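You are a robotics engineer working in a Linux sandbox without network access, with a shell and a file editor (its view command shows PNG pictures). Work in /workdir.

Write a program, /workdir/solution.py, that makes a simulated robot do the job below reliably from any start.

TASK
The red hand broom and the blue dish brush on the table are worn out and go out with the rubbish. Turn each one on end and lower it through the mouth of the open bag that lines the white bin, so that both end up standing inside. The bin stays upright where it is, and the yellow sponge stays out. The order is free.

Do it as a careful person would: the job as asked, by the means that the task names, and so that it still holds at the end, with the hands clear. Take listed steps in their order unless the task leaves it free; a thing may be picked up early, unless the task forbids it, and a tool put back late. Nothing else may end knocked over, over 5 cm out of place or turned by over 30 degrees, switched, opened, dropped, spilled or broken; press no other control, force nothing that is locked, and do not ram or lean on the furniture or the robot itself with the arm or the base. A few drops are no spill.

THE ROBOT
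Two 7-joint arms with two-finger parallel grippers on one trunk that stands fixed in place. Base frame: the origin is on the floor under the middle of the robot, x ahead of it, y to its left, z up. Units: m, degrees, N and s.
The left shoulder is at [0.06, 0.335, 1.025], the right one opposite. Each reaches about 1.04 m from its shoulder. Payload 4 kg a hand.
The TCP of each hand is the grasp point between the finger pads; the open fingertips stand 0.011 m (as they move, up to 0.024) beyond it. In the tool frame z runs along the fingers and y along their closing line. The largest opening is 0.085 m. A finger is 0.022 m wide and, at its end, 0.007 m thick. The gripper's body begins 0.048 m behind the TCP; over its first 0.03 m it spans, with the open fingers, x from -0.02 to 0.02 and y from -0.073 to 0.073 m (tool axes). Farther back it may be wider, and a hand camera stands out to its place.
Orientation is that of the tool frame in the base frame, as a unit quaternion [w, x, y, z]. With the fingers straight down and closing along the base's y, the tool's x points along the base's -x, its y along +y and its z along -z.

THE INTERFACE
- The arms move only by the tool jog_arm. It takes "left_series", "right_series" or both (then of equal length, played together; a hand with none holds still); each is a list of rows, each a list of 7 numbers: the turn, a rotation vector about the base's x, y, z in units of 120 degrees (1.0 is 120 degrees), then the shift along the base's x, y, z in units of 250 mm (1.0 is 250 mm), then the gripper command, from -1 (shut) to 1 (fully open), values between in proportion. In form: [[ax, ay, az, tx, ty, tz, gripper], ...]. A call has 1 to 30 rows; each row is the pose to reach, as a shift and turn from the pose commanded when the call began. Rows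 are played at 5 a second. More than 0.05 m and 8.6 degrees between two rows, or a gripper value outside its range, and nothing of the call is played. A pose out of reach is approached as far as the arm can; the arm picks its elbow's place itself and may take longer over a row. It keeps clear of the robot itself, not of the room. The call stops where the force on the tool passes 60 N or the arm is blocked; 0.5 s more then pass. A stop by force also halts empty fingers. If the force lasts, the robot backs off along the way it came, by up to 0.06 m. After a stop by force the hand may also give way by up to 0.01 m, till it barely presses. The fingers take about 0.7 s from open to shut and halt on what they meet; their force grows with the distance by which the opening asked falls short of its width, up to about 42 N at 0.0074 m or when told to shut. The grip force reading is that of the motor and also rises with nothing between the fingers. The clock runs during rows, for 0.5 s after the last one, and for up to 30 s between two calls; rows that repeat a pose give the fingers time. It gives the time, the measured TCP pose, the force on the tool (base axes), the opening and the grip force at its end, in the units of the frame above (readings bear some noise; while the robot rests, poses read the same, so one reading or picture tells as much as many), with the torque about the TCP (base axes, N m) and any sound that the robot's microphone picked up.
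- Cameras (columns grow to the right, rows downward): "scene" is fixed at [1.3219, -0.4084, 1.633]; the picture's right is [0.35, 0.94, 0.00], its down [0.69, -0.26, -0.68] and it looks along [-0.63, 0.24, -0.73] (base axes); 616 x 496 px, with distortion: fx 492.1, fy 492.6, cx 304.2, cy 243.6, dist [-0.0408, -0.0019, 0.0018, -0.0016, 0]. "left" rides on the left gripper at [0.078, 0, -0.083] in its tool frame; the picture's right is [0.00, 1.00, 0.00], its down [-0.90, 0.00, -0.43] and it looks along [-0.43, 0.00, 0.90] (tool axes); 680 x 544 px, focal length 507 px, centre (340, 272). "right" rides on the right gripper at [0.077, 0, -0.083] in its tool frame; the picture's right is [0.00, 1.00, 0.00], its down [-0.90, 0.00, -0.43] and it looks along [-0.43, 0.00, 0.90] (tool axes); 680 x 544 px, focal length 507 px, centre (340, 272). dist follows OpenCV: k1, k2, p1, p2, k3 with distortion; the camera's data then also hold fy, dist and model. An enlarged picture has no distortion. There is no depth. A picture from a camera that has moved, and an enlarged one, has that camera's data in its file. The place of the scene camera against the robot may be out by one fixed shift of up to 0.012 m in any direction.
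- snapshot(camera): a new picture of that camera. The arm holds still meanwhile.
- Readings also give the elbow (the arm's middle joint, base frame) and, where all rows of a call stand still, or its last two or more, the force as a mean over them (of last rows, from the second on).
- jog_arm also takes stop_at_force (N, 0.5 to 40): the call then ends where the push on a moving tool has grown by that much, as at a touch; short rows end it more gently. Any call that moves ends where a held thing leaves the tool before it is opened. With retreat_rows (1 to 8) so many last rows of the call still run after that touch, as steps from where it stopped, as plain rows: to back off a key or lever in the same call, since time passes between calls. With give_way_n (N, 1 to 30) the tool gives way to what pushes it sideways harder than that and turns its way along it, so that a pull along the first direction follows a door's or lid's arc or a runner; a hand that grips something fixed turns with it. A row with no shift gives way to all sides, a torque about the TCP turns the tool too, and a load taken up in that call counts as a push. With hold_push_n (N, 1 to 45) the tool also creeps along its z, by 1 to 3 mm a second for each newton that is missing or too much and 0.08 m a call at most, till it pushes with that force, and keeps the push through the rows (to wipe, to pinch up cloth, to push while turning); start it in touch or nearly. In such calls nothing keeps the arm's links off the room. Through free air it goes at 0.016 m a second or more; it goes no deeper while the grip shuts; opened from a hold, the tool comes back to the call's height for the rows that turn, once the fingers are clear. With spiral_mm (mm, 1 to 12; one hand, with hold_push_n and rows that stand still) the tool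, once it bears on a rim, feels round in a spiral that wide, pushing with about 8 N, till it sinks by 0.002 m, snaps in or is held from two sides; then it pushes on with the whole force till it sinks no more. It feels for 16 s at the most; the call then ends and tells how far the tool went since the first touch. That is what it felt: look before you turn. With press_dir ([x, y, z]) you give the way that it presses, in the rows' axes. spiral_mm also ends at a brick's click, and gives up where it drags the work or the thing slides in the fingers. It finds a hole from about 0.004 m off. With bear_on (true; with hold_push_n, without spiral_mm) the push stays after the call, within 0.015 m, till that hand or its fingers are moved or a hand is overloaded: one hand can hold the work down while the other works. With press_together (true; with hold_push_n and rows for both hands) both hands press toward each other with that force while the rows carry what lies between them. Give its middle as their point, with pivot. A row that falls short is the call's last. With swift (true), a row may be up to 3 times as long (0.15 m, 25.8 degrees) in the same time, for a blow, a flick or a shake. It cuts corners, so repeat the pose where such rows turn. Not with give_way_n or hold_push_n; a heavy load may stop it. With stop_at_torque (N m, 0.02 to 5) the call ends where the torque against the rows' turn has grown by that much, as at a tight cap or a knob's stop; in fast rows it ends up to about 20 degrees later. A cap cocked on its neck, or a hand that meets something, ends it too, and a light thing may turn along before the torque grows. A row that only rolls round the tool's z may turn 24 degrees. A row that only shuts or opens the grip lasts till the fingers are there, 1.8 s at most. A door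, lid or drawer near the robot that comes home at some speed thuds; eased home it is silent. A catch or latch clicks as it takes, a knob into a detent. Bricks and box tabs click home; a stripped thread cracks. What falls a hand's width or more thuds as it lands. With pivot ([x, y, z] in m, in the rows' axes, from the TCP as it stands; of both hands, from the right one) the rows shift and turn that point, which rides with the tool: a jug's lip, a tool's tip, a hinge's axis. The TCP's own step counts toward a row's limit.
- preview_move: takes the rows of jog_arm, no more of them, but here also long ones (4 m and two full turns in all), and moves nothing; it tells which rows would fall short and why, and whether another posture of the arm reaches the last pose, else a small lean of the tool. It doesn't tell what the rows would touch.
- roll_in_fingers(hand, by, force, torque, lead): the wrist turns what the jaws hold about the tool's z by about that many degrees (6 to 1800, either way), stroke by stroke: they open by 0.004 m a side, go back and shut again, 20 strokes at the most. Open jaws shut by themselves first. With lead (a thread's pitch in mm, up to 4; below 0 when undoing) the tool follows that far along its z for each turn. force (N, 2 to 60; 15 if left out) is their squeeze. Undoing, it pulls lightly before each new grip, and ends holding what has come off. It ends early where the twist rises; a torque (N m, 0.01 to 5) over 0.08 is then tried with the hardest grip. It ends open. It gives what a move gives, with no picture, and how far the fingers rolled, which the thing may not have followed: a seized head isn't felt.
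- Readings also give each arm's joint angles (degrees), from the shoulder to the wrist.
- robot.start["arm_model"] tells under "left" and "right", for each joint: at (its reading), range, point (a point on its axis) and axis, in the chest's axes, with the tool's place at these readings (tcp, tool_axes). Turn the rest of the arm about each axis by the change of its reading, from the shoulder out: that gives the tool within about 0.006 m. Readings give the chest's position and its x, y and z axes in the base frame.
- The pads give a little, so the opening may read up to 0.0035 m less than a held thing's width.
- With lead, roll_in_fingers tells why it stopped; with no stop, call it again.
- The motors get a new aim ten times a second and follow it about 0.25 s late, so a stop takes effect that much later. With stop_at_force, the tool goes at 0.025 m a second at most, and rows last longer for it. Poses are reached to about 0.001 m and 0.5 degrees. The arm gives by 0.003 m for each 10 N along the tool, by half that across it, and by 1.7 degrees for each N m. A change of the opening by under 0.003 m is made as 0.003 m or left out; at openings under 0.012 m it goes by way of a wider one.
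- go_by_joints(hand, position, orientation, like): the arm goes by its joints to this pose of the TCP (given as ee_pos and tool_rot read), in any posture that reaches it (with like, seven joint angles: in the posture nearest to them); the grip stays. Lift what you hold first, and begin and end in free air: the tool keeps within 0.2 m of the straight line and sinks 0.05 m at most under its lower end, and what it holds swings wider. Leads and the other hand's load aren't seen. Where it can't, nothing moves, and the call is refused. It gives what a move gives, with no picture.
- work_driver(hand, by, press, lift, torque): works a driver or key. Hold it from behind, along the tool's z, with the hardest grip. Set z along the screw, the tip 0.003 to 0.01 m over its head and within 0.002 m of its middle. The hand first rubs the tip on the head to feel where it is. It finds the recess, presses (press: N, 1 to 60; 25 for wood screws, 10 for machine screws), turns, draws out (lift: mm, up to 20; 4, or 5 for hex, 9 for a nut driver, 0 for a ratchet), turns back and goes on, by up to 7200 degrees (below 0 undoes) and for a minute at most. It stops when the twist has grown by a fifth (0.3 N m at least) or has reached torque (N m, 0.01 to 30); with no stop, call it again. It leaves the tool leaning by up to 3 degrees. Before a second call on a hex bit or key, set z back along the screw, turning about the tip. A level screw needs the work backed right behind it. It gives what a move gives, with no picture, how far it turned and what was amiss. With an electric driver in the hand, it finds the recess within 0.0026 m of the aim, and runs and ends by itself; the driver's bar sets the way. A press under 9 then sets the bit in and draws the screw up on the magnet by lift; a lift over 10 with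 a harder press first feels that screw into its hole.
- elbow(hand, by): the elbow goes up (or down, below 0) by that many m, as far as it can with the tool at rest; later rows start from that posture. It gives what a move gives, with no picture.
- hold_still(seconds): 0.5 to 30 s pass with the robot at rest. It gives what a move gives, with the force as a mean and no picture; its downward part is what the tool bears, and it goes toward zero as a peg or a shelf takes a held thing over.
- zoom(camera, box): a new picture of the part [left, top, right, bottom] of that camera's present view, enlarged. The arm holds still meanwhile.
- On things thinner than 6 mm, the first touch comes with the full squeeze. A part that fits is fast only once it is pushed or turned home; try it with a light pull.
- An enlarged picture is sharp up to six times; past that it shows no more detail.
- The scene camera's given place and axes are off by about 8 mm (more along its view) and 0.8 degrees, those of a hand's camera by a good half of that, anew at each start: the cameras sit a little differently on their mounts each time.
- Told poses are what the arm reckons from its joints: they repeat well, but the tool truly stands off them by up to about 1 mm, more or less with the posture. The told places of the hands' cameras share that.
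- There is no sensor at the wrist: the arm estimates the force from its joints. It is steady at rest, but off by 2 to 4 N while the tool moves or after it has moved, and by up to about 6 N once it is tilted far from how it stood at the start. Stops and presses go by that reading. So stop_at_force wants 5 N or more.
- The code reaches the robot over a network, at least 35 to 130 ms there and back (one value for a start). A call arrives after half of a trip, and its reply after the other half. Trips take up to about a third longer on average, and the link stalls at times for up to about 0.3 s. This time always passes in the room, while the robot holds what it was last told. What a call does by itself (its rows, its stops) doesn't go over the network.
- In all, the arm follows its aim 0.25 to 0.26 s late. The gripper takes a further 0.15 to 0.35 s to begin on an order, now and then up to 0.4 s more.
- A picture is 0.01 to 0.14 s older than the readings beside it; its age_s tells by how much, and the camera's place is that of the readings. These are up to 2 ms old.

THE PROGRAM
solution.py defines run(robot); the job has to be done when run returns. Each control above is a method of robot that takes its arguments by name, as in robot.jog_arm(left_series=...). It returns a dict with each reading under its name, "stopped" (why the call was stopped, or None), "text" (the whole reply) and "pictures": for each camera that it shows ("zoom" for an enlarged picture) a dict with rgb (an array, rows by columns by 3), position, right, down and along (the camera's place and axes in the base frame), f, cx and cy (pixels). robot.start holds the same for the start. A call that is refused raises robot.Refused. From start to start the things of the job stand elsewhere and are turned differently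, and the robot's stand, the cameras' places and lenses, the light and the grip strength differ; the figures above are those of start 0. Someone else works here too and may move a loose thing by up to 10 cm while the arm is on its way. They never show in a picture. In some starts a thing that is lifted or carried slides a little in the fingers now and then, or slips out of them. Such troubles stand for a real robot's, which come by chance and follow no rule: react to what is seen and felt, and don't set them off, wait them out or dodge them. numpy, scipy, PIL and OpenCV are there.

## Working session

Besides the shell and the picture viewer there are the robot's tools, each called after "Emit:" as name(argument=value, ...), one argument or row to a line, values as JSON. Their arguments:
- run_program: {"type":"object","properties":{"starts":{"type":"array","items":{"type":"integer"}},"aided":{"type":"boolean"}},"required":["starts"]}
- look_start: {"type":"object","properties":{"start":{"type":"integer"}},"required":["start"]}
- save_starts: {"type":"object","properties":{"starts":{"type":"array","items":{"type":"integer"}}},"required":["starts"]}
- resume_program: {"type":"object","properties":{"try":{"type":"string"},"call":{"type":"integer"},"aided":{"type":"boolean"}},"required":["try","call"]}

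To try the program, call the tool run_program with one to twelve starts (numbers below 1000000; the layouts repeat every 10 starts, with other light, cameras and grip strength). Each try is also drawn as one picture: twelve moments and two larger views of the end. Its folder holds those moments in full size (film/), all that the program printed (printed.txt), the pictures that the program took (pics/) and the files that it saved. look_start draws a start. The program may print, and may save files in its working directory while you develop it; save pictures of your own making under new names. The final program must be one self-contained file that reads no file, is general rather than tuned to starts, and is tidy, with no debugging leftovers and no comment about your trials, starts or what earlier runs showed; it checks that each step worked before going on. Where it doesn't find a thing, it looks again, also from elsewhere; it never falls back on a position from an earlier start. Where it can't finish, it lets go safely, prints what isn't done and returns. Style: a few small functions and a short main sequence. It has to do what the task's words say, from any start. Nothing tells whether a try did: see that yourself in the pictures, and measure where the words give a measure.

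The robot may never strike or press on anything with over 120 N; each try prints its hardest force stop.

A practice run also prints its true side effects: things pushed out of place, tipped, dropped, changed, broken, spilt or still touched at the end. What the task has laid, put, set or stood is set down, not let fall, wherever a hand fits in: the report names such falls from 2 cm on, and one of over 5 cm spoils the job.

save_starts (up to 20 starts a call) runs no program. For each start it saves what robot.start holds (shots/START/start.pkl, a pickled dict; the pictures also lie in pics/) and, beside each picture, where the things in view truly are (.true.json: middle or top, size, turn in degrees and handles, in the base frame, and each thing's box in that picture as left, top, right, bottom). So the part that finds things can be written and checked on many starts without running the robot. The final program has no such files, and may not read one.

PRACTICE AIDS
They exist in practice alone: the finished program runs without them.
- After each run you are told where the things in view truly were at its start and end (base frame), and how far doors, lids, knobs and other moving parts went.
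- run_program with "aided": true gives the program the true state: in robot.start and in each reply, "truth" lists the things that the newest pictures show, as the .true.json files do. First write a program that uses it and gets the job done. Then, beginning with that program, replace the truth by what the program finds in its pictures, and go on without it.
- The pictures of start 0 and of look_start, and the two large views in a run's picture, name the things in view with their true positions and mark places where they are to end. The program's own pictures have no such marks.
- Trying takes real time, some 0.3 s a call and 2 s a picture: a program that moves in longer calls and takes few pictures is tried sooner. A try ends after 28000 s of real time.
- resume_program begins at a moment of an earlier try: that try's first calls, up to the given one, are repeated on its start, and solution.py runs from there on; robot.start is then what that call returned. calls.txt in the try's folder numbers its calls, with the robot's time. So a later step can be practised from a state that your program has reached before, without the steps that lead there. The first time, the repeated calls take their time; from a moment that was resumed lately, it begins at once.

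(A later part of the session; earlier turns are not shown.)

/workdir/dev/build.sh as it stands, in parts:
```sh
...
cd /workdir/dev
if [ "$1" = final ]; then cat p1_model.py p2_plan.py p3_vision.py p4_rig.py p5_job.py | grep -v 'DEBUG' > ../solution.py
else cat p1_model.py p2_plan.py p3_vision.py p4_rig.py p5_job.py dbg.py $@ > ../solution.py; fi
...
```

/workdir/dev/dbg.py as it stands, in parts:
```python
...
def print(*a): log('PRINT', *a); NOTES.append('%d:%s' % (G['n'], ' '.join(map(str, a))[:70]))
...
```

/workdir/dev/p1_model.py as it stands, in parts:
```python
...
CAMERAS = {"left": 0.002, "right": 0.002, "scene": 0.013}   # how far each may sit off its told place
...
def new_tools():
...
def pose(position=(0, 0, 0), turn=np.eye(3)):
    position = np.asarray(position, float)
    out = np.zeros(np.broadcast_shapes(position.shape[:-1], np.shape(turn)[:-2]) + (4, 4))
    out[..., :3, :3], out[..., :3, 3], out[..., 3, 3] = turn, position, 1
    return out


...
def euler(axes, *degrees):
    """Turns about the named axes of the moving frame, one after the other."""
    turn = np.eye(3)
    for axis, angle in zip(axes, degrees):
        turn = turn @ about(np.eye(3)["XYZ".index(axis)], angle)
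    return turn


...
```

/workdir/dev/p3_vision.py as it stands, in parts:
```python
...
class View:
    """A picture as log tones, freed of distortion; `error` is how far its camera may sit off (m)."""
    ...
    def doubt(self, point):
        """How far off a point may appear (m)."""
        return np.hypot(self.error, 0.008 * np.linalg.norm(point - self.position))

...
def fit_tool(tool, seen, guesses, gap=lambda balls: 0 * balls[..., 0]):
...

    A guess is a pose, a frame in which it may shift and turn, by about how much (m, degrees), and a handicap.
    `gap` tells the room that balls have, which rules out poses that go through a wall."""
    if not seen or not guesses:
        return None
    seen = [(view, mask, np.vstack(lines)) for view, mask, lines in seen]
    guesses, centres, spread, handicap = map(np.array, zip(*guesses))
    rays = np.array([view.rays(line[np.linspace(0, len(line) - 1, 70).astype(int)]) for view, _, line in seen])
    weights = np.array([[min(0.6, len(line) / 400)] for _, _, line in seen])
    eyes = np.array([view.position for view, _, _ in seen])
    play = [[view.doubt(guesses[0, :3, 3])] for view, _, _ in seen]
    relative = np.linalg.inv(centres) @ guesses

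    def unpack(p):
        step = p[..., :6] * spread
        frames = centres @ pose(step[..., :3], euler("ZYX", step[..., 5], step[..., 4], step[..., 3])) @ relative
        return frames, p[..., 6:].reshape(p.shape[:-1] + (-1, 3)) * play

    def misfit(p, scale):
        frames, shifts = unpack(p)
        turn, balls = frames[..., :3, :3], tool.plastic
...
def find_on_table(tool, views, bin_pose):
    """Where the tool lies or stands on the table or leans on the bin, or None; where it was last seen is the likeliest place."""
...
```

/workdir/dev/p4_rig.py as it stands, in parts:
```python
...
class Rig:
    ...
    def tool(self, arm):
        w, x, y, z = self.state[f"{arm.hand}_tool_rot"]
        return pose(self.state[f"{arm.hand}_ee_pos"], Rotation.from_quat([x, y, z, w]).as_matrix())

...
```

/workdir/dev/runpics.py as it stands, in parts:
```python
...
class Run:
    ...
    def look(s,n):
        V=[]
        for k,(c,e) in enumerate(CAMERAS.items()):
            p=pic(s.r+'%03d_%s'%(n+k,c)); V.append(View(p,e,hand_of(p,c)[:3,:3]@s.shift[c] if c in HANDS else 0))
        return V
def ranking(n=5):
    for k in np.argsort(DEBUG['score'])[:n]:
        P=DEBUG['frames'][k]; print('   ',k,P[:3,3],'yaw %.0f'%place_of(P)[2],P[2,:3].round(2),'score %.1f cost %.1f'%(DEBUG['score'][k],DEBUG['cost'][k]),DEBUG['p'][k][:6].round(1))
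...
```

```bash
cd /workdir; cat dev/p5_job.py dev/dbg.py; cat dev/t_51.py dev/runpics.py dev/t_ax.py
```

```text
# ---------------------------------------------------------------- the job

STEPS = 24      # the most looks and carries spent on a tool in one go


@contextmanager
def reporting():
    """Prints a trouble and goes on."""
    try:
        yield
    except Trouble as trouble:
        print(trouble)


class Job:
    """The steps of the job, and what is known of the table."""

    def __init__(self, robot):
        self.rig, self.tools, self.binned = Rig(robot), new_tools(), []
        self.bin_pose, self.sponge = pose([0.85, 0, 0]), np.zeros((0, 4))

    def balls_of(self, tools):
        return np.vstack([np.zeros((0, 4))] + [placed(tool.pose, tool.balls) for tool in tools if tool.pose is not None])

    def room(self, arm, but=None):
        """What is in the way of this arm, apart from one tool."""
        other = next(a for a in self.rig.arms if a is not arm)
        lying = self.balls_of(tool for tool in self.tools if tool is not but and tool not in self.binned)
        return Room(self.bin_pose, np.vstack([other.body(self.rig.joints(other), OPEN)[1][::2], self.sponge, lying]))

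    def withdraw(self, arm, aside=0.0):
        q = lookout(arm, aside)
        if apart(self.rig.tool(arm), arm.reach(q)[0])[0] > 0.02:
            self.rig.travel(arm, q, self.room(arm))

    def prepare(self, arm):
        """Lifts the hand over the height of the bin, turns its camera to the table and calibrates it."""
        start_pose = self.rig.tool(arm)
        back = pose([-0.06, 0, 0.08]) @ start_pose
        self.rig.glide(arm, [back, raised(back, excess(RIM_Z + 0.08 - back[2, 3]))])
        self.withdraw(arm)
        self.rig.calibrate(arm, start_pose)

    def see_table(self, views, tools):
        for tool in tools:
            tool.pose = find_on_table(tool, views, self.bin_pose)
        sponge = find_sponge(views)
        self.sponge = self.sponge if sponge is None else sponge

    def see_bin(self, views):
        """Follows the bin if it no longer stands where it stood."""
        bin_pose, clarity = find_bin(views, self.bin_pose[:2, 3], (0.12, 0.12))
        if clarity > max(1.3 * CLEAR, 1.7 * cuff_contrast(views, np.array([place_of(self.bin_pose)]))[0]):
            self.bin_pose = bin_pose

    def survey(self, wanted):
        """Finds the bin and the things on the table, from other places too unless the wanted tool plainly lies there."""
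        views = []
        for aside in (0.0, 0.13, -0.13):
            for arm in self.rig.arms:
                self.rig.fingers(arm, WIDEST)
                self.withdraw(arm, aside)
            views += self.rig.look()
            bin_pose, clarity = find_bin(views)
            if clarity < CLEAR:
                continue
            self.bin_pose, wanted.pose = bin_pose, None
            self.see_table(views, [tool for tool in self.tools if tool not in self.binned])
            if wanted.pose is None:
                if self.see_inside(self.rig.arms[int(bin_pose[1, 3] < 0)], wanted):
                    return
            elif aside or wanted.pose[2, 2] > 0.9:
                return
        raise DeadEnd(f"the {wanted.name if clarity >= CLEAR else 'bin'} was not found")

    def pick_up(self, arm, tool, grasp, q):
        """Grasps and lifts the tool; gives its pose in the hand, or None if it lies elsewhere by now."""
        rig, planned = self.rig, tool.pose
        rig.fingers(arm, OPEN)
        rig.travel(arm, q, self.room(arm))
        views = rig.look()
        self.see_bin(views)
        self.see_table(views, [tool])
        if tool.pose is None:
            raise Trouble(f"the {tool.name} is out of sight")
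        distance, angle = apart(tool.pose, planned)
        grasp = tool.pose @ np.linalg.inv(planned) @ grasp
        if distance > 0.03 or angle > 10 or self.room(arm, tool).gap(placed(grasp, hand_balls(OPEN))) < 0.008:
            return None
        held = hold_of(tool, grasp)
        try:
            rig.move(arm, [raised(grasp, 0.04)])
            rig.move(arm, [grasp], stop_at_force=9)
            rig.fingers(arm, 0)
            if apart(np.linalg.inv(self.see_load(arm, tool, held)), np.linalg.inv(held))[0] > 0.025:
                raise Trouble(f"the {tool.name} is not held where it should be")
        except Trouble:
            rig.fingers(arm, OPEN)
            rig.glide(arm, [hover(grasp)], 0.6)
            raise
        rig.glide(arm, [raised(grasp, LIFT)], 0.5)
        return self.see_load(arm, tool, held)

    def see_load(self, arm, tool, held, views=None):
        """Checks the hold, and gives the tool's pose in the hand, where it may have slid or swung."""
        if not self.rig.holding(arm):
            raise Trouble(f"the {tool.name} is not in the hand")
        found = find_in_hand(tool, views or self.rig.look(), self.rig.tool(arm), held)
        return held if found is None else found

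    def lay_down(self, arm, tool, held, target, q):
        """Carries the tool to a place on the table; wherever it gets, it lowers it until it rests before letting go."""
        rig = self.rig
        try:
            rig.travel(arm, q, self.room(arm, tool), placed(held, tool.balls))
            held = self.see_load(arm, tool, held)
            rig.move(arm, [raised(target, TABLE_Z + 0.025 - lowest(placed(target @ held, tool.balls)))], 0.5)
        finally:
            if rig.holding(arm):
                hand = raised(rig.tool(arm), TABLE_Z - lowest(placed(rig.tool(arm) @ held, tool.balls)))
                rig.glide(arm, [raised(hand, -0.002)], stop_at_force=6)
                tool.pose = hand @ held
                rig.fingers(arm, OPEN)
                rig.glide(arm, [hover(rig.tool(arm))], 0.6)
        self.see_table(rig.look(), [tool])

    def bring_over_mouth(self, arm, tool, held):
        """Turns the tool on end over the bin; gives the way down, planned for the hold and bin as seen from there."""
        rig, contents, near = self.rig, self.balls_of(self.binned), None
        for _ in range(4):
            path, drop, cost = plan_insertion(arm, tool, held, self.bin_pose, contents, near)
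            if drop > 0.03 or cost > 0.3:
                break
            distance, angle = apart(rig.tool(arm), arm.reach(path[0])[0])
            if near is not None and distance < 0.03 and angle < 10:
                return arm.reach(path)[0], held
            rig.travel(arm, path[0], self.room(arm, tool), placed(held, tool.balls))
            views, near = rig.look(), path[-1]
            held = self.see_load(arm, tool, held, views)
            self.see_bin(views)
        raise Trouble(f"the hand cannot follow the {tool.name} into the bin")

    def stand_in_bin(self, arm, tool, held):
        """Lowers the tool until it stands on the bottom, lets go and draws the hand out."""
        rig = self.rig
        for _ in range(2):
            way, held = self.bring_over_mouth(arm, tool, held)
            rig.move(arm, way[:1], 0.5)
            for part, force in ((way[1:5], 8), (way[5:9], 8), (way[9:12], 8), ([*way[12:], raised(way[-1], -0.02)], 6)):
                if rig.glide(arm, part, stop_at_force=force):
                    break
            depth = rig.tool(arm)[2, 3]
            if depth < way[-1][2, 3] + 0.04 or not rig.holding(arm):
                rig.fingers(arm, RELEASE)
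            rig.move(arm, [p for p in way[::-1] if p[2, 3] > depth + 0.01] or way[:1], 0.5)
            if not rig.holding(arm):
                if self.see_inside(arm, tool):
                    return
                raise Trouble(f"the {tool.name} does not show in the bin")
        raise Trouble(f"the {tool.name} was held up on its way down")

    def see_inside(self, arm, tool):
        """Looks into the bin from over its mouth, and tells whether the tool is there."""
        q = over_bin(arm, self.bin_pose)
        if q is not None:
            self.use(arm)
            self.rig.fingers(arm, WIDEST)
            self.rig.travel(arm, q, self.room(arm, tool))
        views = self.rig.look()
        for other in self.binned:
            found = find_in_bin(other, views, self.bin_pose)
            other.pose = other.pose if found is None else found
        tool.pose = find_in_bin(tool, views, self.bin_pose)
        if tool.pose is not None:
            self.binned.append(tool)
        return tool in self.binned

    def takers(self, tool):
        """The arms that can put the tool into the bin, the one on its side of the bin first."""
        held = np.linalg.inv(end_grasps(tool)[0]) @ tool.pose
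        costs = {arm: plan_insertion(arm, tool, held, self.bin_pose, self.balls_of(self.binned))[2] for arm in self.rig.arms}
        able = [arm for arm, cost in costs.items() if cost < max(0.06, 1.3 * min(costs.values()))]
        return sorted(able, key=lambda arm: arm.side * (self.bin_pose[1, 3] - tool.pose[1, 3]))

    def use(self, arm):
        for other in self.rig.arms:
            if other is not arm:
                self.withdraw(other)

    def carry(self, tool, arm, grasp, q, *new_place):
        """Takes the tool to a new place on the table, or else into the bin; it is put back if that fails."""
        self.use(arm)
        held = self.pick_up(arm, tool, grasp, q)
        if held is not None and new_place:
            self.lay_down(arm, tool, held, *new_place)
        elif held is not None:
            try:
                self.stand_in_bin(arm, tool, held)
            finally:
                if self.rig.holding(arm):
                    self.lay_down(arm, tool, held, grasp, q)

    def next_step(self, tool):
        """A plan to take the tool into the bin, else to lay it ready for that, else to get it into the open."""
        arms, ways = self.rig.arms, ways_to_lie(tool)
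        takers = self.takers(ways[0])
        for arm in takers:
            plan = plan_end_grasp(arm, tool, self.room(arm, tool))
            if plan:
                return arm, *plan
        ready = [(arm, lying, end_grasps(lying)[0]) for arm, lying in product(takers, ways)]
        in_the_open = [(arm, lying, grasps(lying, tool.holds[0], (90,), (0,))[0]) for arm, lying in product(arms, ways)]
        for arm, lying, next_grasp in ready + in_the_open:
            room = self.room(arm, tool)
            plan = plan_relaying(sorted(arms, key=lambda a: a is not arm), tool, better_places(arm, lying, next_grasp, room), room)
            if plan:
                return plan
        raise DeadEnd(f"no hand can take the {tool.name} where it lies")

    def throw_out(self, tool):
        """Works on a tool until it is in the bin; after each trouble it is looked for anew."""
        tool.pose = None
        for _ in range(STEPS):
            try:
                if tool.pose is None:
                    self.survey(tool)
                else:
                    self.carry(tool, *self.next_step(tool))
            except Trouble as trouble:
                print(trouble)
                tool.pose = None
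                if isinstance(trouble, DeadEnd):
                    return
            if tool in self.binned:
                return

    def finish(self):
        """Draws the hands back and tells what is not done."""
        for arm in self.rig.arms:
            with reporting():
                self.withdraw(arm)
        for tool in self.tools:
            if tool not in self.binned:
                print(f"Not done: the {tool.name} is not in the bin.")
            elif abs(tool.pose[2, 0]) < np.cos(np.radians(50)):
                print(f"Not done: the {tool.name} lies in the bin and does not stand.")


def run(robot):
    job = Job(robot)
    for arm in job.rig.arms:
        with reporting():
            job.prepare(arm)
    for tool in 2 * job.tools:
        if tool not in job.binned:
            job.throw_out(tool)
    job.finish()


# ======== debug tail
import pickle, time, traceback
np.set_printoptions(precision=3, suppress=True, linewidth=200)
DEBUG = {}; TRUTH = {}; G = {'n': 0, 'rig': None, 'k': 0}
NAME = {'dish brush': 'dish brush', 'hand broom': 'hand brush'}
LOG = open('log.txt', 'w'); NOTES = []; _print = print
def log(*a):
    _print('[%3d %5.1f]' % (G['n'], G['rig'].state['time_s']), *a, file=LOG, flush=True)
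def print(*a): log('PRINT', *a); NOTES.append('%d:%s' % (G['n'], ' '.join(map(str, a))[:70]))
_call = Rig.call
def call(self, control, **kw):
    G['rig'] = self; rep = _call(self, control, **kw); G['n'] += 1
    for t in rep.get('truth', []):
        if 'centre' in t:
            old = TRUTH.get(t['name'])
            if old and t['name'] in ('rubbish bin', 'sponge') and np.abs(np.subtract(old['centre'], t['centre'])).max() > 0.0015: print('!! MOVED', t['name'], old['centre'], t['centre'], t['yaw'], t['tilt'])
            TRUTH[t['name']] = dict(t, at=G['n'])
    if rep.get('stopped'): log('stopped:', control, rep['stopped'][:90], [(rep.get(h + '_ee_pos'), rep.get(h + '_wrist_force')) for h in HANDS if h + '_series' in kw])
    if 'sound' in rep.get('text', '').lower(): log('SOUND', [l for l in rep['text'].split('\n') if 'sound' in l.lower()])
    return rep
Rig.call = call
_View = View.__init__
def vinit(self, *a): _View(self, *a); self.raw = a
View.__init__ = vinit
def d3(P): return '%s yaw %4.0f tilt %3.0f lean %2.0f' % (P[:3, 3], place_of(P)[2], np.degrees(np.arccos(np.clip(P[2, 2], -1, 1))), np.degrees(np.arccos(abs(P[2, 0]))))
def versus(tool, P):
    t = TRUTH.get(NAME[tool.name]); fresh = t and t['at'] > G['n'] - 3
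    if P is None: return 'NONE cover %.2f' % DEBUG.get('cover', -1) + (' truth %s' % t['centre'] if fresh else '')
    other = [c for c, F in zip(DEBUG['score'], DEBUG['frames']) if apart(F, P)[1] > 30] or [99]
    s = d3(P) + ' cost %.0f cov %.2f marg %.1f' % (DEBUG['cost'][DEBUG['best']], DEBUG['cover'], min(other) - DEBUG['score'].min())
    if fresh:
        e = (1000 * (P[:3, 3] - t['centre'])).round().astype(int)
        s += ' | err %s true yaw %.0f tilt %.0f%s' % (e, t['yaw'], t['tilt'], ' !!ERR' if np.abs(e).max() > 15 else '')
    return s
def keep(kind, tool, views, *args):
    G['k'] += 1; t = TRUTH.get(NAME[tool.name])
    if G.get('aided'): pickle.dump((kind, tool.name, [v.raw for v in views], args, t if t and t['at'] > G['n'] - 3 else None), open('fit_%02d_%s.pkl' % (G['k'], kind), 'wb'))
_t, _h, _b, _fb, _pi, _pt, _pe = find_on_table, find_in_hand, find_in_bin, find_bin, plan_insertion, plan_relaying, plan_end_grasp
def find_on_table(tool, views, *a):
    P = _t(tool, views, *a); keep('table', tool, views, *a); log(G['k'], 'table', tool.name, versus(tool, P)); return P
def find_in_hand(tool, views, hand, held):
    H = _h(tool, views, hand, held); keep('hand', tool, views, hand, held); r = G['rig'].state
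    al = lambda H: 'alpha %.0f tcp %s' % (np.degrees(np.arctan2(H[0, 0], H[2, 0])), (1000 * np.linalg.inv(H)[:3, 3]).round())
    log(G['k'], 'hand', al(held), '->', 'None' if H is None else al(H), 'w', [(r[h + '_grip_width'], r[h + '_gripper_force']) for h in HANDS if G['rig'].command[h] < -0.9], versus(tool, None if H is None else hand @ H)); return H
def find_in_bin(tool, views, *a):
    P = _b(tool, views, *a); keep('bin', tool, views, *a); log(G['k'], 'inbin', tool.name, versus(tool, P)); return P
def find_bin(views, *a):
    B, c = _fb(views, *a); t = TRUTH.get('rubbish bin')
    log('bin', len(views), np.array(place_of(B)), 'clarity %.0f' % c, '' if not t else 'err %s %.1f' % ((1000 * (B[:2, 3] - t['centre'][:2])).round(), (place_of(B)[2] - t['yaw'] + 90) % 180 - 90)); return B, c
def plan_insertion(arm, tool, held, B, contents, *a):
    path, drop, cost = _pi(arm, tool, held, B, contents, *a); F, body = arm.body(path, RELEASE); load = placed(F @ held, tool.balls)
    log('insertion', arm.hand, 'drop %.3f cost %.3f gaps %.3f %.3f cont %.3f' % (drop, cost, gap_to_bin(body, B, 'wall').min(), gap_to_bin(load, B, 'wall').min(), gap_between(np.concatenate([body, load], -2), contents).min()), 'q', path[-1].round().astype(int), 'corner', DEBUG['corner'], 'foot', placed(F[-1] @ held, (0.13, 0, 0.01))[0, :2], 'z %.3f' % F[-1][2, 3], 'tilt %.0f' % np.degrees(np.arccos((F[-1] @ held)[2, 2]))); return path, drop, cost
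def plan_relaying(*a):
    r = _pt(*a); log('relaying', len(a[2]), r and (r[0].hand, r[1][:3, 3], r[3][:3, 3])); return r
_fingers = Rig.fingers
def fingers(self, arm, opening):
    def tr():
        if G['aided']: self.call('snapshot', camera='scene'); self.call('snapshot', camera=arm.hand); return {k[:4]: (t['centre'], t['yaw'], t['tilt'], t.get('handles')) for k, t in TRUTH.items() if 'brush' in k and t['at'] > G['n'] - 2 and t['centre'][2] > 0.792}
    if opening == RELEASE and G.get('verbose'): log('release at', self.tool(arm)[:3, 3], 'F', self.state[arm.hand + '_wrist_force'], tr())
    _fingers(self, arm, opening)
    if opening == RELEASE and G.get('verbose'): log('released', tr())
Rig.fingers = fingers
_run = run
def run(robot):
    G['aided'] = 'truth' in robot.start
    for t in robot.start.get('truth', []):
        if 'centre' in t: TRUTH[t['name']] = dict(t, at=0)
    G['verbose'] = True
    try: _run(robot)
    finally: _print(' | '.join(NOTES))
    log('END', {k: (t['centre'], t['tilt'], t.get('handles')) for k, t in TRUTH.items() if 'brush' in k}, 'cpu %.0f' % time.process_time())
from runpics import *
R=Run('040_start51'); B=pose([.825,0,0],euler('Z',90)); tool=new_tools()[1]; ims=[]
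tool.pose=find_on_table(tool,R.look(791),B); V=R.look(797); find_on_table(tool,V,B)
for k in (0,9): ims+=[overlay(v,tool,DEBUG['frames'][k]) for v in V]; print(DEBUG['p'][k][6:].round(1))
tile(ims,3)
for vs in (V[:1],V[2:]): tool.pose=None; find_on_table(tool,vs,B); ranking(7); print()
from t_rec import *
import json
def pic(p):
    d=json.load(open(p+'.json')); d['rgb']=cv2.imread(p+'.png')[:,:,::-1]; return d
def campose(d): return pose(d['position'],np.array([d['right'],d['down'],d['along']]).T)
def hand_of(d,h):
    w,x,y,z=st[h+'_tool_rot']; T=pose(st[h+'_ee_pos'],Rotation.from_quat([x,y,z,w]).as_matrix())
    return campose(d)@np.linalg.inv(campose(st['pictures'][h]))@T
class Run:
    def __init__(s,name):
        s.r='/workdir/runs/%s/pics/'%name; s.shift={}
        s.files=sorted((os.path.basename(f)[:-4] for f in glob.glob(s.r+'*.png')),key=lambda f:int(f.split('_')[0]))
        for h in HANDS:
            P=[pic(s.r+f) for f in s.files if f.endswith(h)][:2]; s.shift[h]=camera_shift([(View(p,0),hand_of(p,h)) for p in P])
    def look(s,n):
        V=[]
        for k,(c,e) in enumerate(CAMERAS.items()):
            p=pic(s.r+'%03d_%s'%(n+k,c)); V.append(View(p,e,hand_of(p,c)[:3,:3]@s.shift[c] if c in HANDS else 0))
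        return V
def ranking(n=5):
    for k in np.argsort(DEBUG['score'])[:n]:
        P=DEBUG['frames'][k]; print('   ',k,P[:3,3],'yaw %.0f'%place_of(P)[2],P[2,:3].round(2),'score %.1f cost %.1f'%(DEBUG['score'][k],DEBUG['cost'][k]),DEBUG['p'][k][:6].round(1))
import os,glob
def overlay(view,tool,P,truth=None,half=272,zoom=.75):
    im=np.uint8(255*(np.clip(np.exp(view.tones)-3,0,255)/255)**.6); im=cv2.resize(im,None,fx=zoom,fy=zoom)
    for l in patches(view,tool.colour)[1]:
        l=(l*zoom).astype(int); im[l[:,1],l[:,0]]=(0,255,0)
    def pr(p):
        d=(np.atleast_2d(p)[:,:3]-view.position)@view.matrix.T; return d[:,:2]/d[:,2:]*zoom,d[:,2]
    c=None
    if P is not None:
        B=placed(P,tool.plastic); uv,z=pr(B); m=np.zeros(im.shape[:2],np.uint8)
        for (u,v),zz,r in zip(uv,z,B[:,3]):
            if zz>.01 and abs(u)<5000 and abs(v)<5000: cv2.circle(m,(int(u*8),int(v*8)),int(8*zoom*507*r/zz),1,-1,8,3)
        for l in cv2.findContours(m,cv2.RETR_EXTERNAL,cv2.CHAIN_APPROX_NONE)[0]: im[l[:,0,1],l[:,0,0]]=(255,255,0)
        c=pr(P[:3,3])[0][0]
    if truth:
        c=pr(truth['centre'])[0][0]
        if abs(c).max()<5000: cv2.drawMarker(im,tuple(int(x) for x in c),(255,0,255),0,12)
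    h=int(half*zoom)
    if c is None: c=np.array(im.shape[1::-1])/2
    u,w=np.clip(c,0,np.array(im.shape[1::-1])-1).astype(int)
    return np.pad(im,((h,h),(h,h),(0,0)))[w:w+2*h,u:u+2*h].copy()
from fits import *
from multiprocessing import Pool
def one(p):
    kind,name,raws,args,t=pickle.load(open(p,'rb'))
    if not t or len(raws)>3 or t['centre'][2]<.75: return
    kind,tool,views,args,t=load(p); near=min(np.linalg.norm(v.position-t['centre']) for v in views)<.3
    if kind=='table' and not near and hash(p[-14:].encode().hex().__len__()) and int(p.split('fit_')[1].split('_')[0])%3: return
    P=fit(kind,tool,views,args)
    if P is None: return
    h=1000*(placed(P,(-.065,0,-.006) if tool.name[0]=='d' else (-.086,0,.024))[0]-t['handles'][0])
    if np.abs(h).max()>40: return kind+tool.name[0]+' *'[int(near)],None,p
    return kind+tool.name[0]+' *'[int(near)],np.r_[h@P[:3,:3],np.degrees(np.arccos(P[2,2]))-t['tilt']],p
if __name__=='__main__':
    F=sorted(sum([glob.glob('/workdir/runs/%s/fit_*_%s.pkl'%(a,k)) for a in('037*','039*','029*') for k in sys.argv[1].split(',')],[]))
    R=[r for r in Pool(2).map(one,F,4) if r]
    for k in sorted({r[0] for r in R}):
        E=np.array([r[1] for r in R if r[0]==k and r[1] is not None]); print(k,len(E),'bad',sum(r[0]==k and r[1] is None for r in R),'mean',E.mean(0).round(1),'sd',E.std(0).round(1),'p95',np.percentile(abs(E),95,0).round(1),'max',abs(E).max(0).round(0))
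```

```bash
cd /workdir/dev; export OMP_NUM_THREADS=1 OPENBLAS_NUM_THREADS=1; cat t_rec.py fits.py base.py; time python3 t_51.py
```

```text
from t_route import *
import types
exec(open('p4_rig.py').read()); exec(open('p5_job.py').read())
st=look(3)[0]; job=Job(types.SimpleNamespace(start=st))
for a in job.rig.arms: job.rig.state[a.hand+'_joint angles']=lookout(a)
job.takers=lambda tool:[a for a in sorted(job.rig.arms,key=lambda a:a.side*(job.bin_pose[1,3]-tool.pose[1,3])) if not(job.i==0 and a.side>0)]
def solve(c):
    i,k,P=c; x,y,yaw=LAY[i][0]; job.i=i; job.bin_pose=B=pose([x,y,0],euler('Z',yaw)); job.sponge=sponge(i); job.tools=new_tools(); tool=job.tools[k]; o=outcome(P,B,tool)
    if o not in('ok','lean','far'): return
    tool.pose=P; t=time.time(); near=(beyond_lining(placed(P,tool.balls),B)).min()
    for n in range(4):
        try: plan=job.next_step(tool)
        except DeadEnd: n=-1-n; break
        if len(plan)==3: break
        tool.pose=plan[3]@hold_of(tool,plan[1])
    return o,n,time.time()-t,'L%d %s %s %s yaw %.0f tilt %.0f slope %.0f near %.3f'%(i,tool.name[:4],o,P[:3,3],place_of(P)[2],np.degrees(np.arccos(P[2,2])),np.degrees(np.arcsin(P[2,0])),near)
if __name__=='__main__':
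    L=pickle.load(open('/tmp/landings.pkl','rb')); L=[c for j,c in enumerate(L) if j%int(sys.argv[1])==0]
    R=[r for r in Pool(2).map(solve,L,4) if r]
    for o in('ok','lean','far'): print(o,dict(zip(*map(list,np.unique([r[1] for r in R if r[0]==o],return_counts=True)))),'t max %.0f'%max([r[2] for r in R if r[0]==o]+[0]))
    print('\n'.join([r[3]+' %d t%.0f'%r[1:3] for r in R if r[1]<0 or r[1]>2][:25]))
from data import *
import time,sys
import os
DEBUG={}; exec(os.environ.get("P",""))
for f in ('p1_model','p2_plan','p3_vision'): exec(open('/tmp/p2_old.py' if f=='p2_plan' and os.environ.get('OLD') else '/workdir/dev/'+f+'.py').read())
def load(path):
    kind,name,raws,args,truth=pickle.load(open(path,'rb'))
    tool=[t for t in new_tools() if t.name==name][0]
    return kind,tool,[View(*r) for r in raws],args,truth
def fit(kind,tool,views,args):
    if kind=='table': return find_on_table(tool,views,*args)
    if kind=='bin': return find_in_bin(tool,views,*args)
    H=find_in_hand(tool,views,*args); return None if H is None else args[0]@H
def overlay(view,tool,P,truth=None,half=272,zoom=.75):
    im=np.uint8(255*(np.clip(np.exp(view.tones)-3,0,255)/255)**.6); im=cv2.resize(im,None,fx=zoom,fy=zoom)
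    for l in patches(view,tool.colour)[1]:
        l=(l*zoom).astype(int); im[l[:,1],l[:,0]]=(0,255,0)
    def pr(p):
        d=(np.atleast_2d(p)[:,:3]-view.position)@view.matrix.T; return d[:,:2]/d[:,2:]*zoom,d[:,2]
    c=None
    if P is not None:
        B=placed(P,tool.plastic); uv,z=pr(B); m=np.zeros(im.shape[:2],np.uint8)
        for (u,v),zz,r in zip(uv,z,B[:,3]):
            if zz>.01 and abs(u)<5000 and abs(v)<5000: cv2.circle(m,(int(u*8),int(v*8)),int(8*zoom*507*r/zz),1,-1,8,3)
        for l in cv2.findContours(m,cv2.RETR_EXTERNAL,cv2.CHAIN_APPROX_NONE)[0]: im[l[:,0,1],l[:,0,0]]=(255,255,0)
        c=pr(P[:3,3])[0][0]
    if truth:
        c=pr(truth['centre'])[0][0]
        if abs(c).max()<5000: cv2.drawMarker(im,tuple(int(x) for x in c),(255,0,255),0,12)
    h=int(half*zoom)
    if c is None: c=np.array(im.shape[1::-1])/2
    u,w=np.clip(c,0,np.array(im.shape[1::-1])-1).astype(int)
    return np.pad(im,((h,h),(h,h),(0,0)))[w:w+2*h,u:u+2*h].copy()
if __name__=='__main__':
    ims=[]
    for p in sys.argv[1:]:
        p=glob.glob('/workdir/runs/'+p+'*')[0]
        kind,tool,views,args,truth=load(p); P=fit(kind,tool,views,args)
        print(p,None if P is None else P[:3,3],truth and truth['centre'],DEBUG['p'][DEBUG['best']], [v.raw[2] if hasattr(v,'raw') else 0 for v in views])
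        ims+=[overlay(v,tool,P,truth) for v in views[:3]]
    tile(ims,3)
import numpy as np, cv2, pickle
from scipy.spatial.transform import Rotation as Rot, Slerp
np.set_printoptions(precision=4, suppress=True, linewidth=160)
def unit(v): v=np.asarray(v,float); return v/np.linalg.norm(v)
def q2R(q): return Rot.from_quat([q[1],q[2],q[3],q[0]]).as_matrix()
def R2q(R): x,y,z,w=Rot.from_matrix(R).as_quat(); return [float(w),float(x),float(y),float(z)]
def frame(z,x):
    z=unit(z); x=unit(np.asarray(x,float)-np.dot(x,z)*z); return np.column_stack([x,np.cross(z,x),z])
class Bot:
    def __init__(s,robot): s.r=robot; s.st=dict(robot.start); s.grip={'left':1.,'right':1.}; s.pics=[]
    def upd(s,rep):
        s.st.update({k:v for k,v in rep.items()}); return rep
    def pose(s,h): return np.array(s.st[h+'_ee_pos']),q2R(s.st[h+'_tool_rot'])
    def rows(s,h,way,step=0.04,ang=8.0):
        p0,R0=s.pose(h); out=[]; p,R=p0,R0
        for p1,R1 in way:
            p1=np.array(p1,float); rv=Rot.from_matrix(R1@R.T).as_rotvec()
            n=max(1,int(np.ceil(max(np.linalg.norm(p1-p)/step,np.degrees(np.linalg.norm(rv))/ang))))
            for i in range(1,n+1): out.append((p+(p1-p)*i/n,Rot.from_rotvec(rv*i/n).as_matrix()@R))
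            p,R=p1,R1
        return out
    def enc(s,h,poses):
        p0,R0=s.pose(h)
        return [[*map(float,np.degrees(Rot.from_matrix(R@R0.T).as_rotvec())/120),*map(float,(p-p0)/0.25),float(s.grip[h])] for p,R in poses]
    def move(s,h,way,step=0.04,ang=8.0,**kw):
        poses=s.rows(h,way,step,ang)
        for i in range(0,len(poses),18):
            rep=s.upd(s.r.jog_arm(**{h+'_series':s.enc(h,poses[i:i+18])},**kw))
            if rep['stopped']: print('stopped',rep['stopped']); break
        p,R=s.pose(h); print(h,'at',p,'err',np.linalg.norm(p-way[-1][0]).round(4),np.degrees(Rot.from_matrix(R@way[-1][1].T).magnitude()).round(1),s.st[h+'_joint angles'],'F',s.st[h+'_wrist_force'],'T',s.st[h+'_torque'],'w',s.st[h+'_grip_width'])
        return rep
    def fingers(s,h,g):
        s.grip[h]=g; rep=s.upd(s.r.jog_arm(**{h+'_series':[[0,0,0,0,0,0,g]]*3})); print('grip',s.st[h+'_grip_width'],s.st[h+'_gripper_force']); return rep
    def snap(s,c):
        rep=s.upd(s.r.snapshot(camera=c)); return rep['pictures'][c]
def truth(rep): 
    t=rep['truth']; t=t['things'] if isinstance(t,dict) else t
    return {x['name']:x for x in t}
[-0.  -0.  -0.   0.1  0.  -0. ]
[-0.7  0.  -0.1  1.6 -0.1 -0.8]
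    12 [0.794 0.428 0.781] yaw 98 [-0.05  0.   -1.  ] score -7.6 cost 3.2 [ 0.   0.   0.  -0.  -0.   0.1]
    9 [0.815 0.429 0.768] yaw 100 [ 0.   -1.   -0.02] score -7.5 cost 1.5 [-0.3 -0.2  0.  -0.2 -0.   0.1]
    8 [0.816 0.428 0.768] yaw 100 [ 0.   -1.   -0.02] score -7.5 cost 1.4 [-0.  -0.2  0.  -0.2 -0.   0.1]
    13 [0.794 0.43  0.781] yaw 98 [-0.05  0.   -1.  ] score -7.2 cost 3.4 [-0.4  0.   0.  -0.  -0.   0.1]
    15 [0.803 0.422 0.781] yaw -82 [-0.05  0.01 -1.  ] score -6.0 cost 4.8 [ 0.   0.   0.  -0.1  0.   0. ]
    7 [0.816 0.426 0.768] yaw -87 [-0.    1.    0.01] score -6.0 cost 5.8 [-0.   0.2  0.  -0.1  0.  -0.1]
    6 [0.816 0.43  0.768] yaw -87 [-0.    1.    0.01] score -5.8 cost 5.8 [ 0.1  0.2  0.  -0.1  0.  -0.1]

    10 [0.763 0.445 0.768] yaw 101 [ 0.   -1.    0.01] score -10.0 cost 3.2 [ 0.2 -0.1 -0.   0.1 -0.   0.1]
    11 [0.762 0.448 0.768] yaw 102 [-0.   -1.    0.01] score -10.0 cost 3.3 [-0.  -0.1 -0.   0.1  0.   0.1]
    4 [0.772 0.445 0.768] yaw -85 [0. 1. 0.] score -9.7 cost 3.5 [ 0.1  0.2 -0.  -0.  -0.  -0.1]
    5 [0.775 0.441 0.768] yaw -85 [-0.  1.  0.] score -9.6 cost 3.6 [-0.1  0.2  0.  -0.   0.  -0.1]
    7 [0.728 0.444 0.768] yaw 95 [ 0.  1. -0.] score -8.7 cost 4.1 [ 0.   0.2 -0.   0.  -0.  -0.1]
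    15 [0.738 0.451 0.781] yaw 101 [-0.05  0.   -1.  ] score -8.6 cost 3.7 [-0.   0.1 -0.  -0.  -0.   0. ]
    14 [0.743 0.445 0.781] yaw 101 [-0.05  0.   -1.  ] score -8.6 cost 3.7 [ 0.1  0.1  0.  -0.  -0.   0. ]

real	0m5.689s
user	0m5.094s
sys	0m0.417s
```

```bash
cd /workdir/dev; grep -n "def tile" -A8 data.py; ls -t /tmp/*.png | head -3
```

```text
7:def tile(ims,cols,scale=1,out='/tmp/m.png'):
8-    ims=[cv2.resize(np.ascontiguousarray(i if i.ndim==3 else np.dstack([i]*3)),None,fx=scale,fy=scale,interpolation=cv2.INTER_AREA) for i in ims]
9-    h=max(i.shape[0] for i in ims); w=max(i.shape[1] for i in ims); M=np.zeros((h*((len(ims)+cols-1)//cols),w*cols,3),np.uint8)
10-    for j,i in enumerate(ims): M[h*(j//cols):h*(j//cols)+i.shape[0],w*(j%cols):w*(j%cols)+i.shape[1]]=i
11-    cv2.imwrite(out,M[:,:,::-1])
12-SPONGE={0:(.937,-.35),1:(.983,-.295),2:(.968,-.252),3:(.98,-.338),4:(.875,-.247),5:(.914,-.293),6:(.923,-.302),7:(.986,-.289),8:(.978,-.24),9:(.883,-.351)}
13-def sponge(i): return np.array([(SPONGE[i][0]+.035*np.cos(a),SPONGE[i][1]+.035*np.sin(a),.766,.018) for a in np.linspace(0,6.28,10)])
/tmp/m.png
/tmp/a.png
/tmp/b.png
```

View /tmp/m.png

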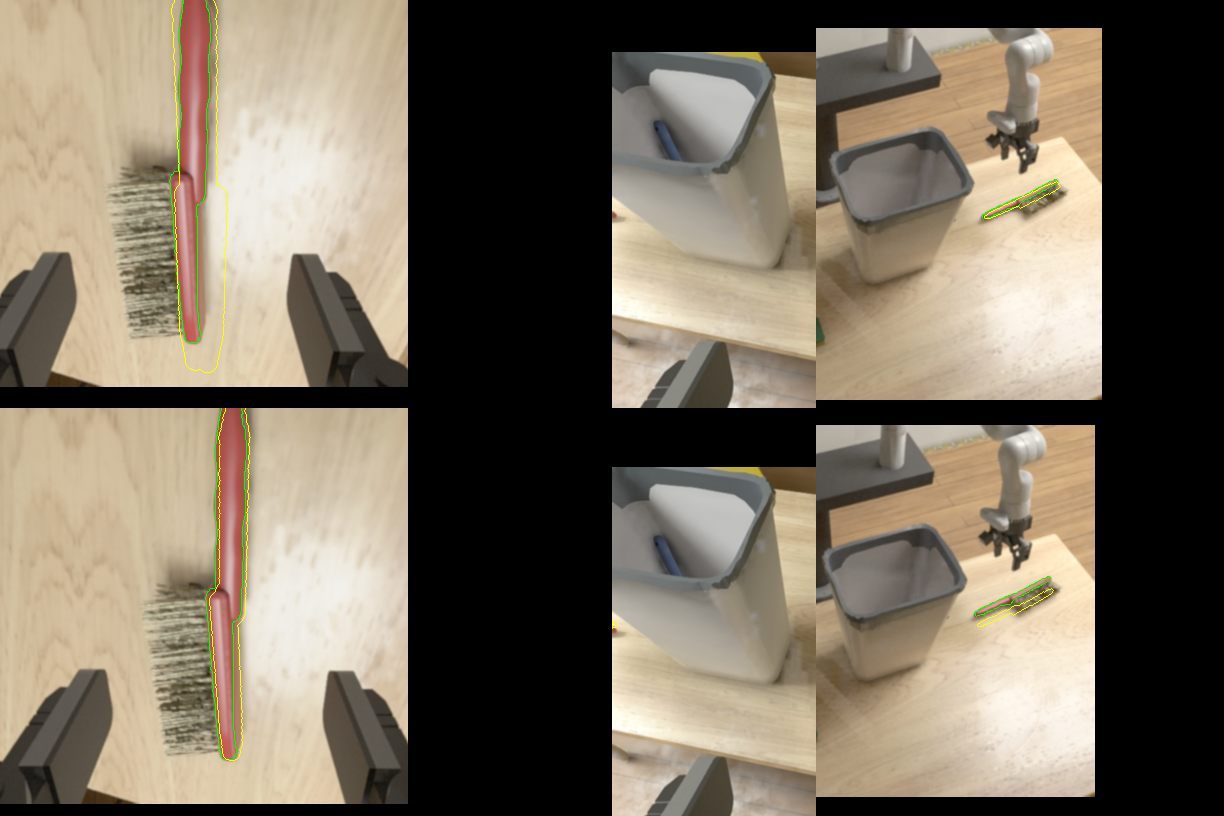

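```bash
cd /workdir/dev; export OMP_NUM_THREADS=1 OPENBLAS_NUM_THREADS=1; cp p3_vision.py /tmp/p3_040.py; cp p1_model.py /tmp/p1_040.py; cp p2_plan.py /tmp/p2_040.py; cp p4_rig.py /tmp/p4_040.py; cp p5_job.py /tmp/p5_040.py
python3 - <<'E'
s=open('p3_vision.py').read()
s=s.replace("""    weights = np.array([[min(0.6, len(line) / 400)] for _, _, line in seen])
    eyes = np.array([view.position for view, _, _ in seen])
    play = [[view.doubt(guesses[0, :3, 3])] for view, _, _ in seen]
""","""    eyes = np.array([view.position for view, _, _ in seen])
    play = np.array([[view.doubt(guesses[0, :3, 3])] for view, _, _ in seen])
    weights = np.minimum([[len(line) / 400] for _, _, line in seen], np.maximum(0.6, WK / play))
""")
open('p3_vision.py','w').write(s)
E
cat > t_51.py <<'E'
from runpics import *
R=Run('040_start51'); B=pose([.825,0,0],euler('Z',90)); tool=new_tools()[1]; ims=[]
tool.pose=find_on_table(tool,R.look(791),B); ranking(3); V=R.look(797); find_on_table(tool,V,B); print(); ranking(5)
E
grep -n "exec" t_route.py t_plan.py | head
for wk in 0 0.002 0.0028; do for se in 0.013 0.02; do sed -i "s/\"scene\": 0.0[0-9]*}/\"scene\": $se}/" p1_model.py; echo == $wk $se; P="WK=$wk" python3 t_51.py; done; done
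```

```text
t_plan.py:2:exec(open('p1_model.py').read()); exec(open('p2_plan.py').read())
== 0 0.013
    1 [0.776 0.414 0.789] yaw 98 [ 0.   -0.01  1.  ] score -5.4 cost 9.6 [ 0.1  0.   0.  -0.1 -0.1  0. ]
    22 [0.776 0.416 0.789] yaw 98 [ 0.   -0.01  1.  ] score -5.3 cost 9.7 [-0.   0.   0.  -0.1 -0.1 -0. ]
    21 [0.776 0.416 0.789] yaw 98 [ 0.   -0.01  1.  ] score -5.3 cost 9.7 [-0.   0.  -0.  -0.1 -0.  -0. ]

    0 [0.783 0.417 0.789] yaw 98 [ 0.   -0.01  1.  ] score -8.2 cost 8.6 [ 0.1 -0.1  0.   0.  -0.   0. ]
    9 [0.813 0.429 0.768] yaw 101 [ 0. -1. -0.] score -5.6 cost 8.4 [ 0.  -0.2  0.1 -0.  -0.1  0.1]
    23 [0.782 0.419 0.789] yaw 98 [0. 0. 1.] score -5.6 cost 8.7 [ 0.  -0.1  0.   0.  -0.  -0. ]
    10 [0.813 0.429 0.768] yaw 101 [ 0. -1. -0.] score -5.6 cost 8.4 [-0.2 -0.2  0.1 -0.  -0.1  0.1]
    22 [0.783 0.417 0.789] yaw 98 [ 0. -0.  1.] score -5.1 cost 8.6 [-0.  -0.1  0.  -0.  -0.  -0. ]
== 0 0.02
    8 [0.811 0.428 0.768] yaw 100 [ 0.   -1.   -0.01] score -6.8 cost 7.2 [ 0.1 -0.1  0.1 -0.1 -0.1  0.1]
    9 [0.811 0.428 0.768] yaw 100 [ 0.   -1.   -0.01] score -6.7 cost 7.3 [ 0.1 -0.1  0.1 -0.1 -0.1  0.1]
    29 [0.809 0.434 0.768] yaw 101 [ 0.   -1.   -0.01] score -5.7 cost 8.3 [-0.4 -0.5  0.1 -0.1 -0.1  0. ]

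    0 [0.814 0.429 0.768] yaw 100 [ 0.   -1.   -0.02] score -11.3 cost 6.7 [-0.  -0.   0.1 -0.1 -0.1  0. ]
    9 [0.814 0.429 0.768] yaw 100 [ 0.   -1.   -0.01] score -7.2 cost 6.8 [ 0.  -0.2  0.1 -0.1 -0.1  0.1]
    10 [0.814 0.429 0.768] yaw 100 [ 0.   -1.   -0.01] score -7.1 cost 6.9 [-0.2 -0.2  0.1 -0.1 -0.   0.1]
    30 [0.813 0.429 0.768] yaw 101 [ 0.   -1.   -0.01] score -6.5 cost 7.5 [-0.6 -0.6  0.1 -0.1 -0.1  0. ]
    31 [0.813 0.429 0.768] yaw 101 [ 0.   -1.   -0.01] score -6.1 cost 7.9 [-0.9 -0.6  0.1 -0.1 -0.   0. ]
== 0.002 0.013
    1 [0.776 0.414 0.789] yaw 98 [ 0.   -0.01  1.  ] score -5.4 cost 9.6 [ 0.1  0.   0.  -0.1 -0.1  0. ]
    22 [0.776 0.416 0.789] yaw 98 [ 0.   -0.01  1.  ] score -5.3 cost 9.7 [-0.   0.   0.  -0.1 -0.1 -0. ]
    21 [0.776 0.416 0.789] yaw 98 [ 0.   -0.01  1.  ] score -5.3 cost 9.7 [-0.   0.  -0.  -0.1 -0.  -0. ]

    0 [0.783 0.418 0.789] yaw 98 [ 0.   -0.01  1.  ] score -6.3 cost 10.3 [ 0.1 -0.1  0.   0.   0.   0. ]
    9 [0.814 0.428 0.768] yaw 100 [ 0.   -1.   -0.01] score -5.1 cost 8.9 [ 0.  -0.2  0.1 -0.1 -0.1  0.1]
    10 [0.814 0.429 0.768] yaw 100 [ 0.   -1.   -0.01] score -5.0 cost 9.0 [-0.3 -0.2  0.1 -0.1 -0.1  0.1]
    30 [0.813 0.429 0.768] yaw 101 [ 0.   -1.   -0.01] score -4.3 cost 9.7 [-0.6 -0.6  0.1 -0.1 -0.   0. ]
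    31 [0.813 0.429 0.768] yaw 101 [ 0.   -1.   -0.01] score -3.9 cost 10.1 [-0.9 -0.6  0.1 -0.1 -0.1  0. ]
== 0.002 0.02
    8 [0.811 0.428 0.768] yaw 100 [ 0.   -1.   -0.01] score -6.8 cost 7.2 [ 0.1 -0.1  0.1 -0.1 -0.1  0.1]
    9 [0.811 0.428 0.768] yaw 100 [ 0.   -1.   -0.01] score -6.7 cost 7.3 [ 0.1 -0.1  0.1 -0.1 -0.1  0.1]
    29 [0.809 0.434 0.768] yaw 101 [ 0.   -1.   -0.01] score -5.7 cost 8.3 [-0.4 -0.5  0.1 -0.1 -0.1  0. ]

    0 [0.814 0.429 0.768] yaw 100 [ 0.   -1.   -0.02] score -11.0 cost 7.0 [-0.  -0.   0.1 -0.1 -0.1 -0. ]
    9 [0.814 0.429 0.768] yaw 100 [ 0.   -1.   -0.01] score -6.9 cost 7.1 [ 0.  -0.2  0.1 -0.1 -0.1  0.1]
    10 [0.814 0.429 0.768] yaw 100 [ 0.   -1.   -0.01] score -6.8 cost 7.2 [-0.2 -0.2  0.1 -0.2 -0.1  0.1]
    30 [0.813 0.429 0.768] yaw 101 [ 0.   -1.   -0.01] score -6.1 cost 7.9 [-0.6 -0.6  0.1 -0.1 -0.1  0. ]
    31 [0.813 0.429 0.768] yaw 101 [ 0.   -1.   -0.01] score -5.6 cost 8.4 [-0.9 -0.6  0.  -0.1 -0.   0. ]
== 0.0028 0.013
    1 [0.776 0.414 0.789] yaw 98 [ 0.   -0.01  1.  ] score -5.4 cost 9.6 [ 0.1  0.   0.  -0.1 -0.1  0. ]
    22 [0.776 0.416 0.789] yaw 98 [ 0.   -0.01  1.  ] score -5.3 cost 9.7 [-0.   0.   0.  -0.1 -0.1 -0. ]
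    21 [0.776 0.416 0.789] yaw 98 [ 0.   -0.01  1.  ] score -5.3 cost 9.7 [-0.   0.  -0.  -0.1 -0.  -0. ]

    9 [0.813 0.428 0.768] yaw 100 [ 0.   -1.   -0.03] score -3.4 cost 10.6 [ 0.  -0.2  0.1 -0.3 -0.1  0.1]
    10 [0.813 0.429 0.768] yaw 100 [ 0.   -1.   -0.03] score -3.3 cost 10.7 [-0.3 -0.2  0.1 -0.3 -0.1  0.1]
    30 [0.813 0.429 0.768] yaw 100 [ 0.   -1.   -0.03] score -2.6 cost 11.4 [-0.6 -0.6  0.1 -0.3 -0.1  0. ]
    31 [0.813 0.429 0.768] yaw 100 [ 0.   -1.   -0.03] score -2.1 cost 11.9 [-0.9 -0.6  0.1 -0.3 -0.1  0. ]
    0 [0.783 0.417 0.789] yaw 98 [ 0.   -0.01  1.  ] score 0.5 cost 17.2 [ 0.1 -0.1 -0.   0.  -0.   0. ]
== 0.0028 0.02
    8 [0.811 0.428 0.768] yaw 100 [ 0.   -1.   -0.01] score -6.8 cost 7.2 [ 0.1 -0.1  0.1 -0.1 -0.1  0.1]
    9 [0.811 0.428 0.768] yaw 100 [ 0.   -1.   -0.01] score -6.7 cost 7.3 [ 0.1 -0.1  0.1 -0.1 -0.1  0.1]
    29 [0.809 0.434 0.768] yaw 101 [ 0.   -1.   -0.01] score -5.7 cost 8.3 [-0.4 -0.5  0.1 -0.1 -0.1  0. ]

    0 [0.814 0.428 0.768] yaw 100 [ 0.   -1.   -0.03] score -9.6 cost 8.4 [-0.  -0.   0.1 -0.3 -0.1 -0. ]
    9 [0.814 0.429 0.768] yaw 100 [ 0.   -1.   -0.03] score -5.4 cost 8.6 [ 0.  -0.2  0.1 -0.3 -0.1  0.1]
    10 [0.814 0.429 0.768] yaw 100 [ 0.   -1.   -0.03] score -5.3 cost 8.7 [-0.3 -0.2  0.1 -0.3 -0.1  0.1]
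    30 [0.814 0.429 0.768] yaw 100 [ 0.   -1.   -0.03] score -4.6 cost 9.4 [-0.6 -0.6  0.1 -0.3 -0.1  0. ]
    31 [0.814 0.429 0.768] yaw 100 [ 0.   -1.   -0.03] score -4.2 cost 9.8 [-0.9 -0.6  0.1 -0.4 -0.1  0. ]
```

```bash
cd /workdir/dev; export OMP_NUM_THREADS=1 OPENBLAS_NUM_THREADS=1
python3 - <<'E'
s=open('fits.py').read()
s=s.replace("[View(*r) for r in raws]","[View(r[0],CAMERAS['scene'] if r[1]>.005 else r[1],*r[2:]) for r in raws]")
open('fits.py','w').write(s)
E
for c in "0 0.013" "0 0.02" "0.0028 0.02"; do set -- $c; sed -i "s/\"scene\": 0.0[0-9]*}/\"scene\": $2}/" p1_model.py; echo == $c; P="WK=$1" timeout 280 python3 t_ax.py table,hand; done
```

```text
== 0 0.013
handd* 138 bad 3 mean [-6.  -0.3  1.8  4.6] sd [ 4.9  2.3  3.2 17.1] p95 [13.8  5.2  6.8 41. ] max [31. 14. 19. 76.]
handh* 137 bad 4 mean [-3.5  0.2 -0.4 -2.9] sd [ 5.4  2.8  2.9 22.9] p95 [14.6  5.2  3.5 80.3] max [23. 17. 21. 91.]
tabled  15 bad 0 mean [-0.3 -0.4  0.2 -3.2] sd [3.4 2.4 1.3 8.8] p95 [ 6.8  4.2  1.8 18.4] max [ 7.  4.  2. 18.]
tabled* 83 bad 0 mean [-1.   0.8  1.2 -3.6] sd [ 3.6  1.3  1.  23.8] p95 [6.9 3.2 1.6 9.9] max [ 17.   4.   5. 168.]
tableh  17 bad 0 mean [ 0.7 -1.8 -0.3  0.2] sd [4.5 3.8 1.2 0.3] p95 [6.8 7.5 1.7 0.8] max [7. 8. 5. 1.]
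tableh* 62 bad 2 mean [-2.5  0.2 -0.2 -4. ] sd [ 3.6  1.9  0.5 18.8] p95 [10.7  3.3  1.2  0.9] max [12.  7.  3. 87.]
== 0 0.02
handd* 138 bad 3 mean [-6.1 -0.3  1.5  3. ] sd [ 4.9  2.3  3.9 17.5] p95 [14.1  5.3  8.1 38.7] max [31. 15. 20. 93.]
handh* 137 bad 4 mean [-3.5  0.1 -0.3 -3.4] sd [ 5.4  2.5  3.  22.7] p95 [14.5  3.3  4.1 80.4] max [27. 17. 21. 90.]
tabled  15 bad 0 mean [ 0.1 -0.4  0.3 -3.2] sd [2.9 2.4 1.2 8.8] p95 [ 4.8  4.2  1.5 18.4] max [ 7.  4.  2. 18.]
tabled* 83 bad 0 mean [-1.   0.7  1.1 -3.7] sd [ 3.2  1.3  1.1 23.8] p95 [ 7.2  3.   1.9 10.1] max [ 13.   4.   5. 168.]
tableh  17 bad 0 mean [ 0.8 -2.2 -0.3  0.2] sd [4.6 4.5 1.2 0.3] p95 [6.6 9.3 1.7 0.7] max [7. 9. 5. 1.]
tableh* 62 bad 2 mean [-2.1  0.1 -0.2 -2.7] sd [ 3.4  1.6  0.5 15.4] p95 [7.1 2.4 1.  0.8] max [11.  7.  3. 87.]
== 0.0028 0.02
handd* 134 bad 7 mean [-6.1 -0.1  1.3  0.8] sd [ 5.2  3.3  5.4 13.5] p95 [15.8  5.8 12.5 30.7] max [31. 21. 35. 89.]
handh* 137 bad 4 mean [-4.2  0.4 -0.8  0.6] sd [ 5.7  2.9  6.5 31.9] p95 [15.2  9.   5.3 89.6] max [ 25.  12.  37. 127.]
tabled  15 bad 0 mean [ 0.1 -0.4  0.3 -3.2] sd [2.9 2.4 1.2 8.8] p95 [ 4.8  4.2  1.5 18.4] max [ 7.  4.  2. 18.]
tabled* 82 bad 0 mean [-1.   0.7  1.2 -2.3] sd [ 2.5  1.4  1.  16.2] p95 [ 3.9  3.3  1.9 10.5] max [  8.   4.   3. 138.]
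tableh  17 bad 0 mean [ 0.8 -2.3 -0.3  0.1] sd [4.6 4.5 1.2 0.3] p95 [6.6 9.3 1.8 0.7] max [7. 9. 5. 1.]
tableh* 60 bad 2 mean [-2.2  0.4 -0.3 -5.6] sd [ 3.7  2.1  0.6 21.8] p95 [11.6  7.1  1.4 87.1] max [16.  7.  3. 88.]
```

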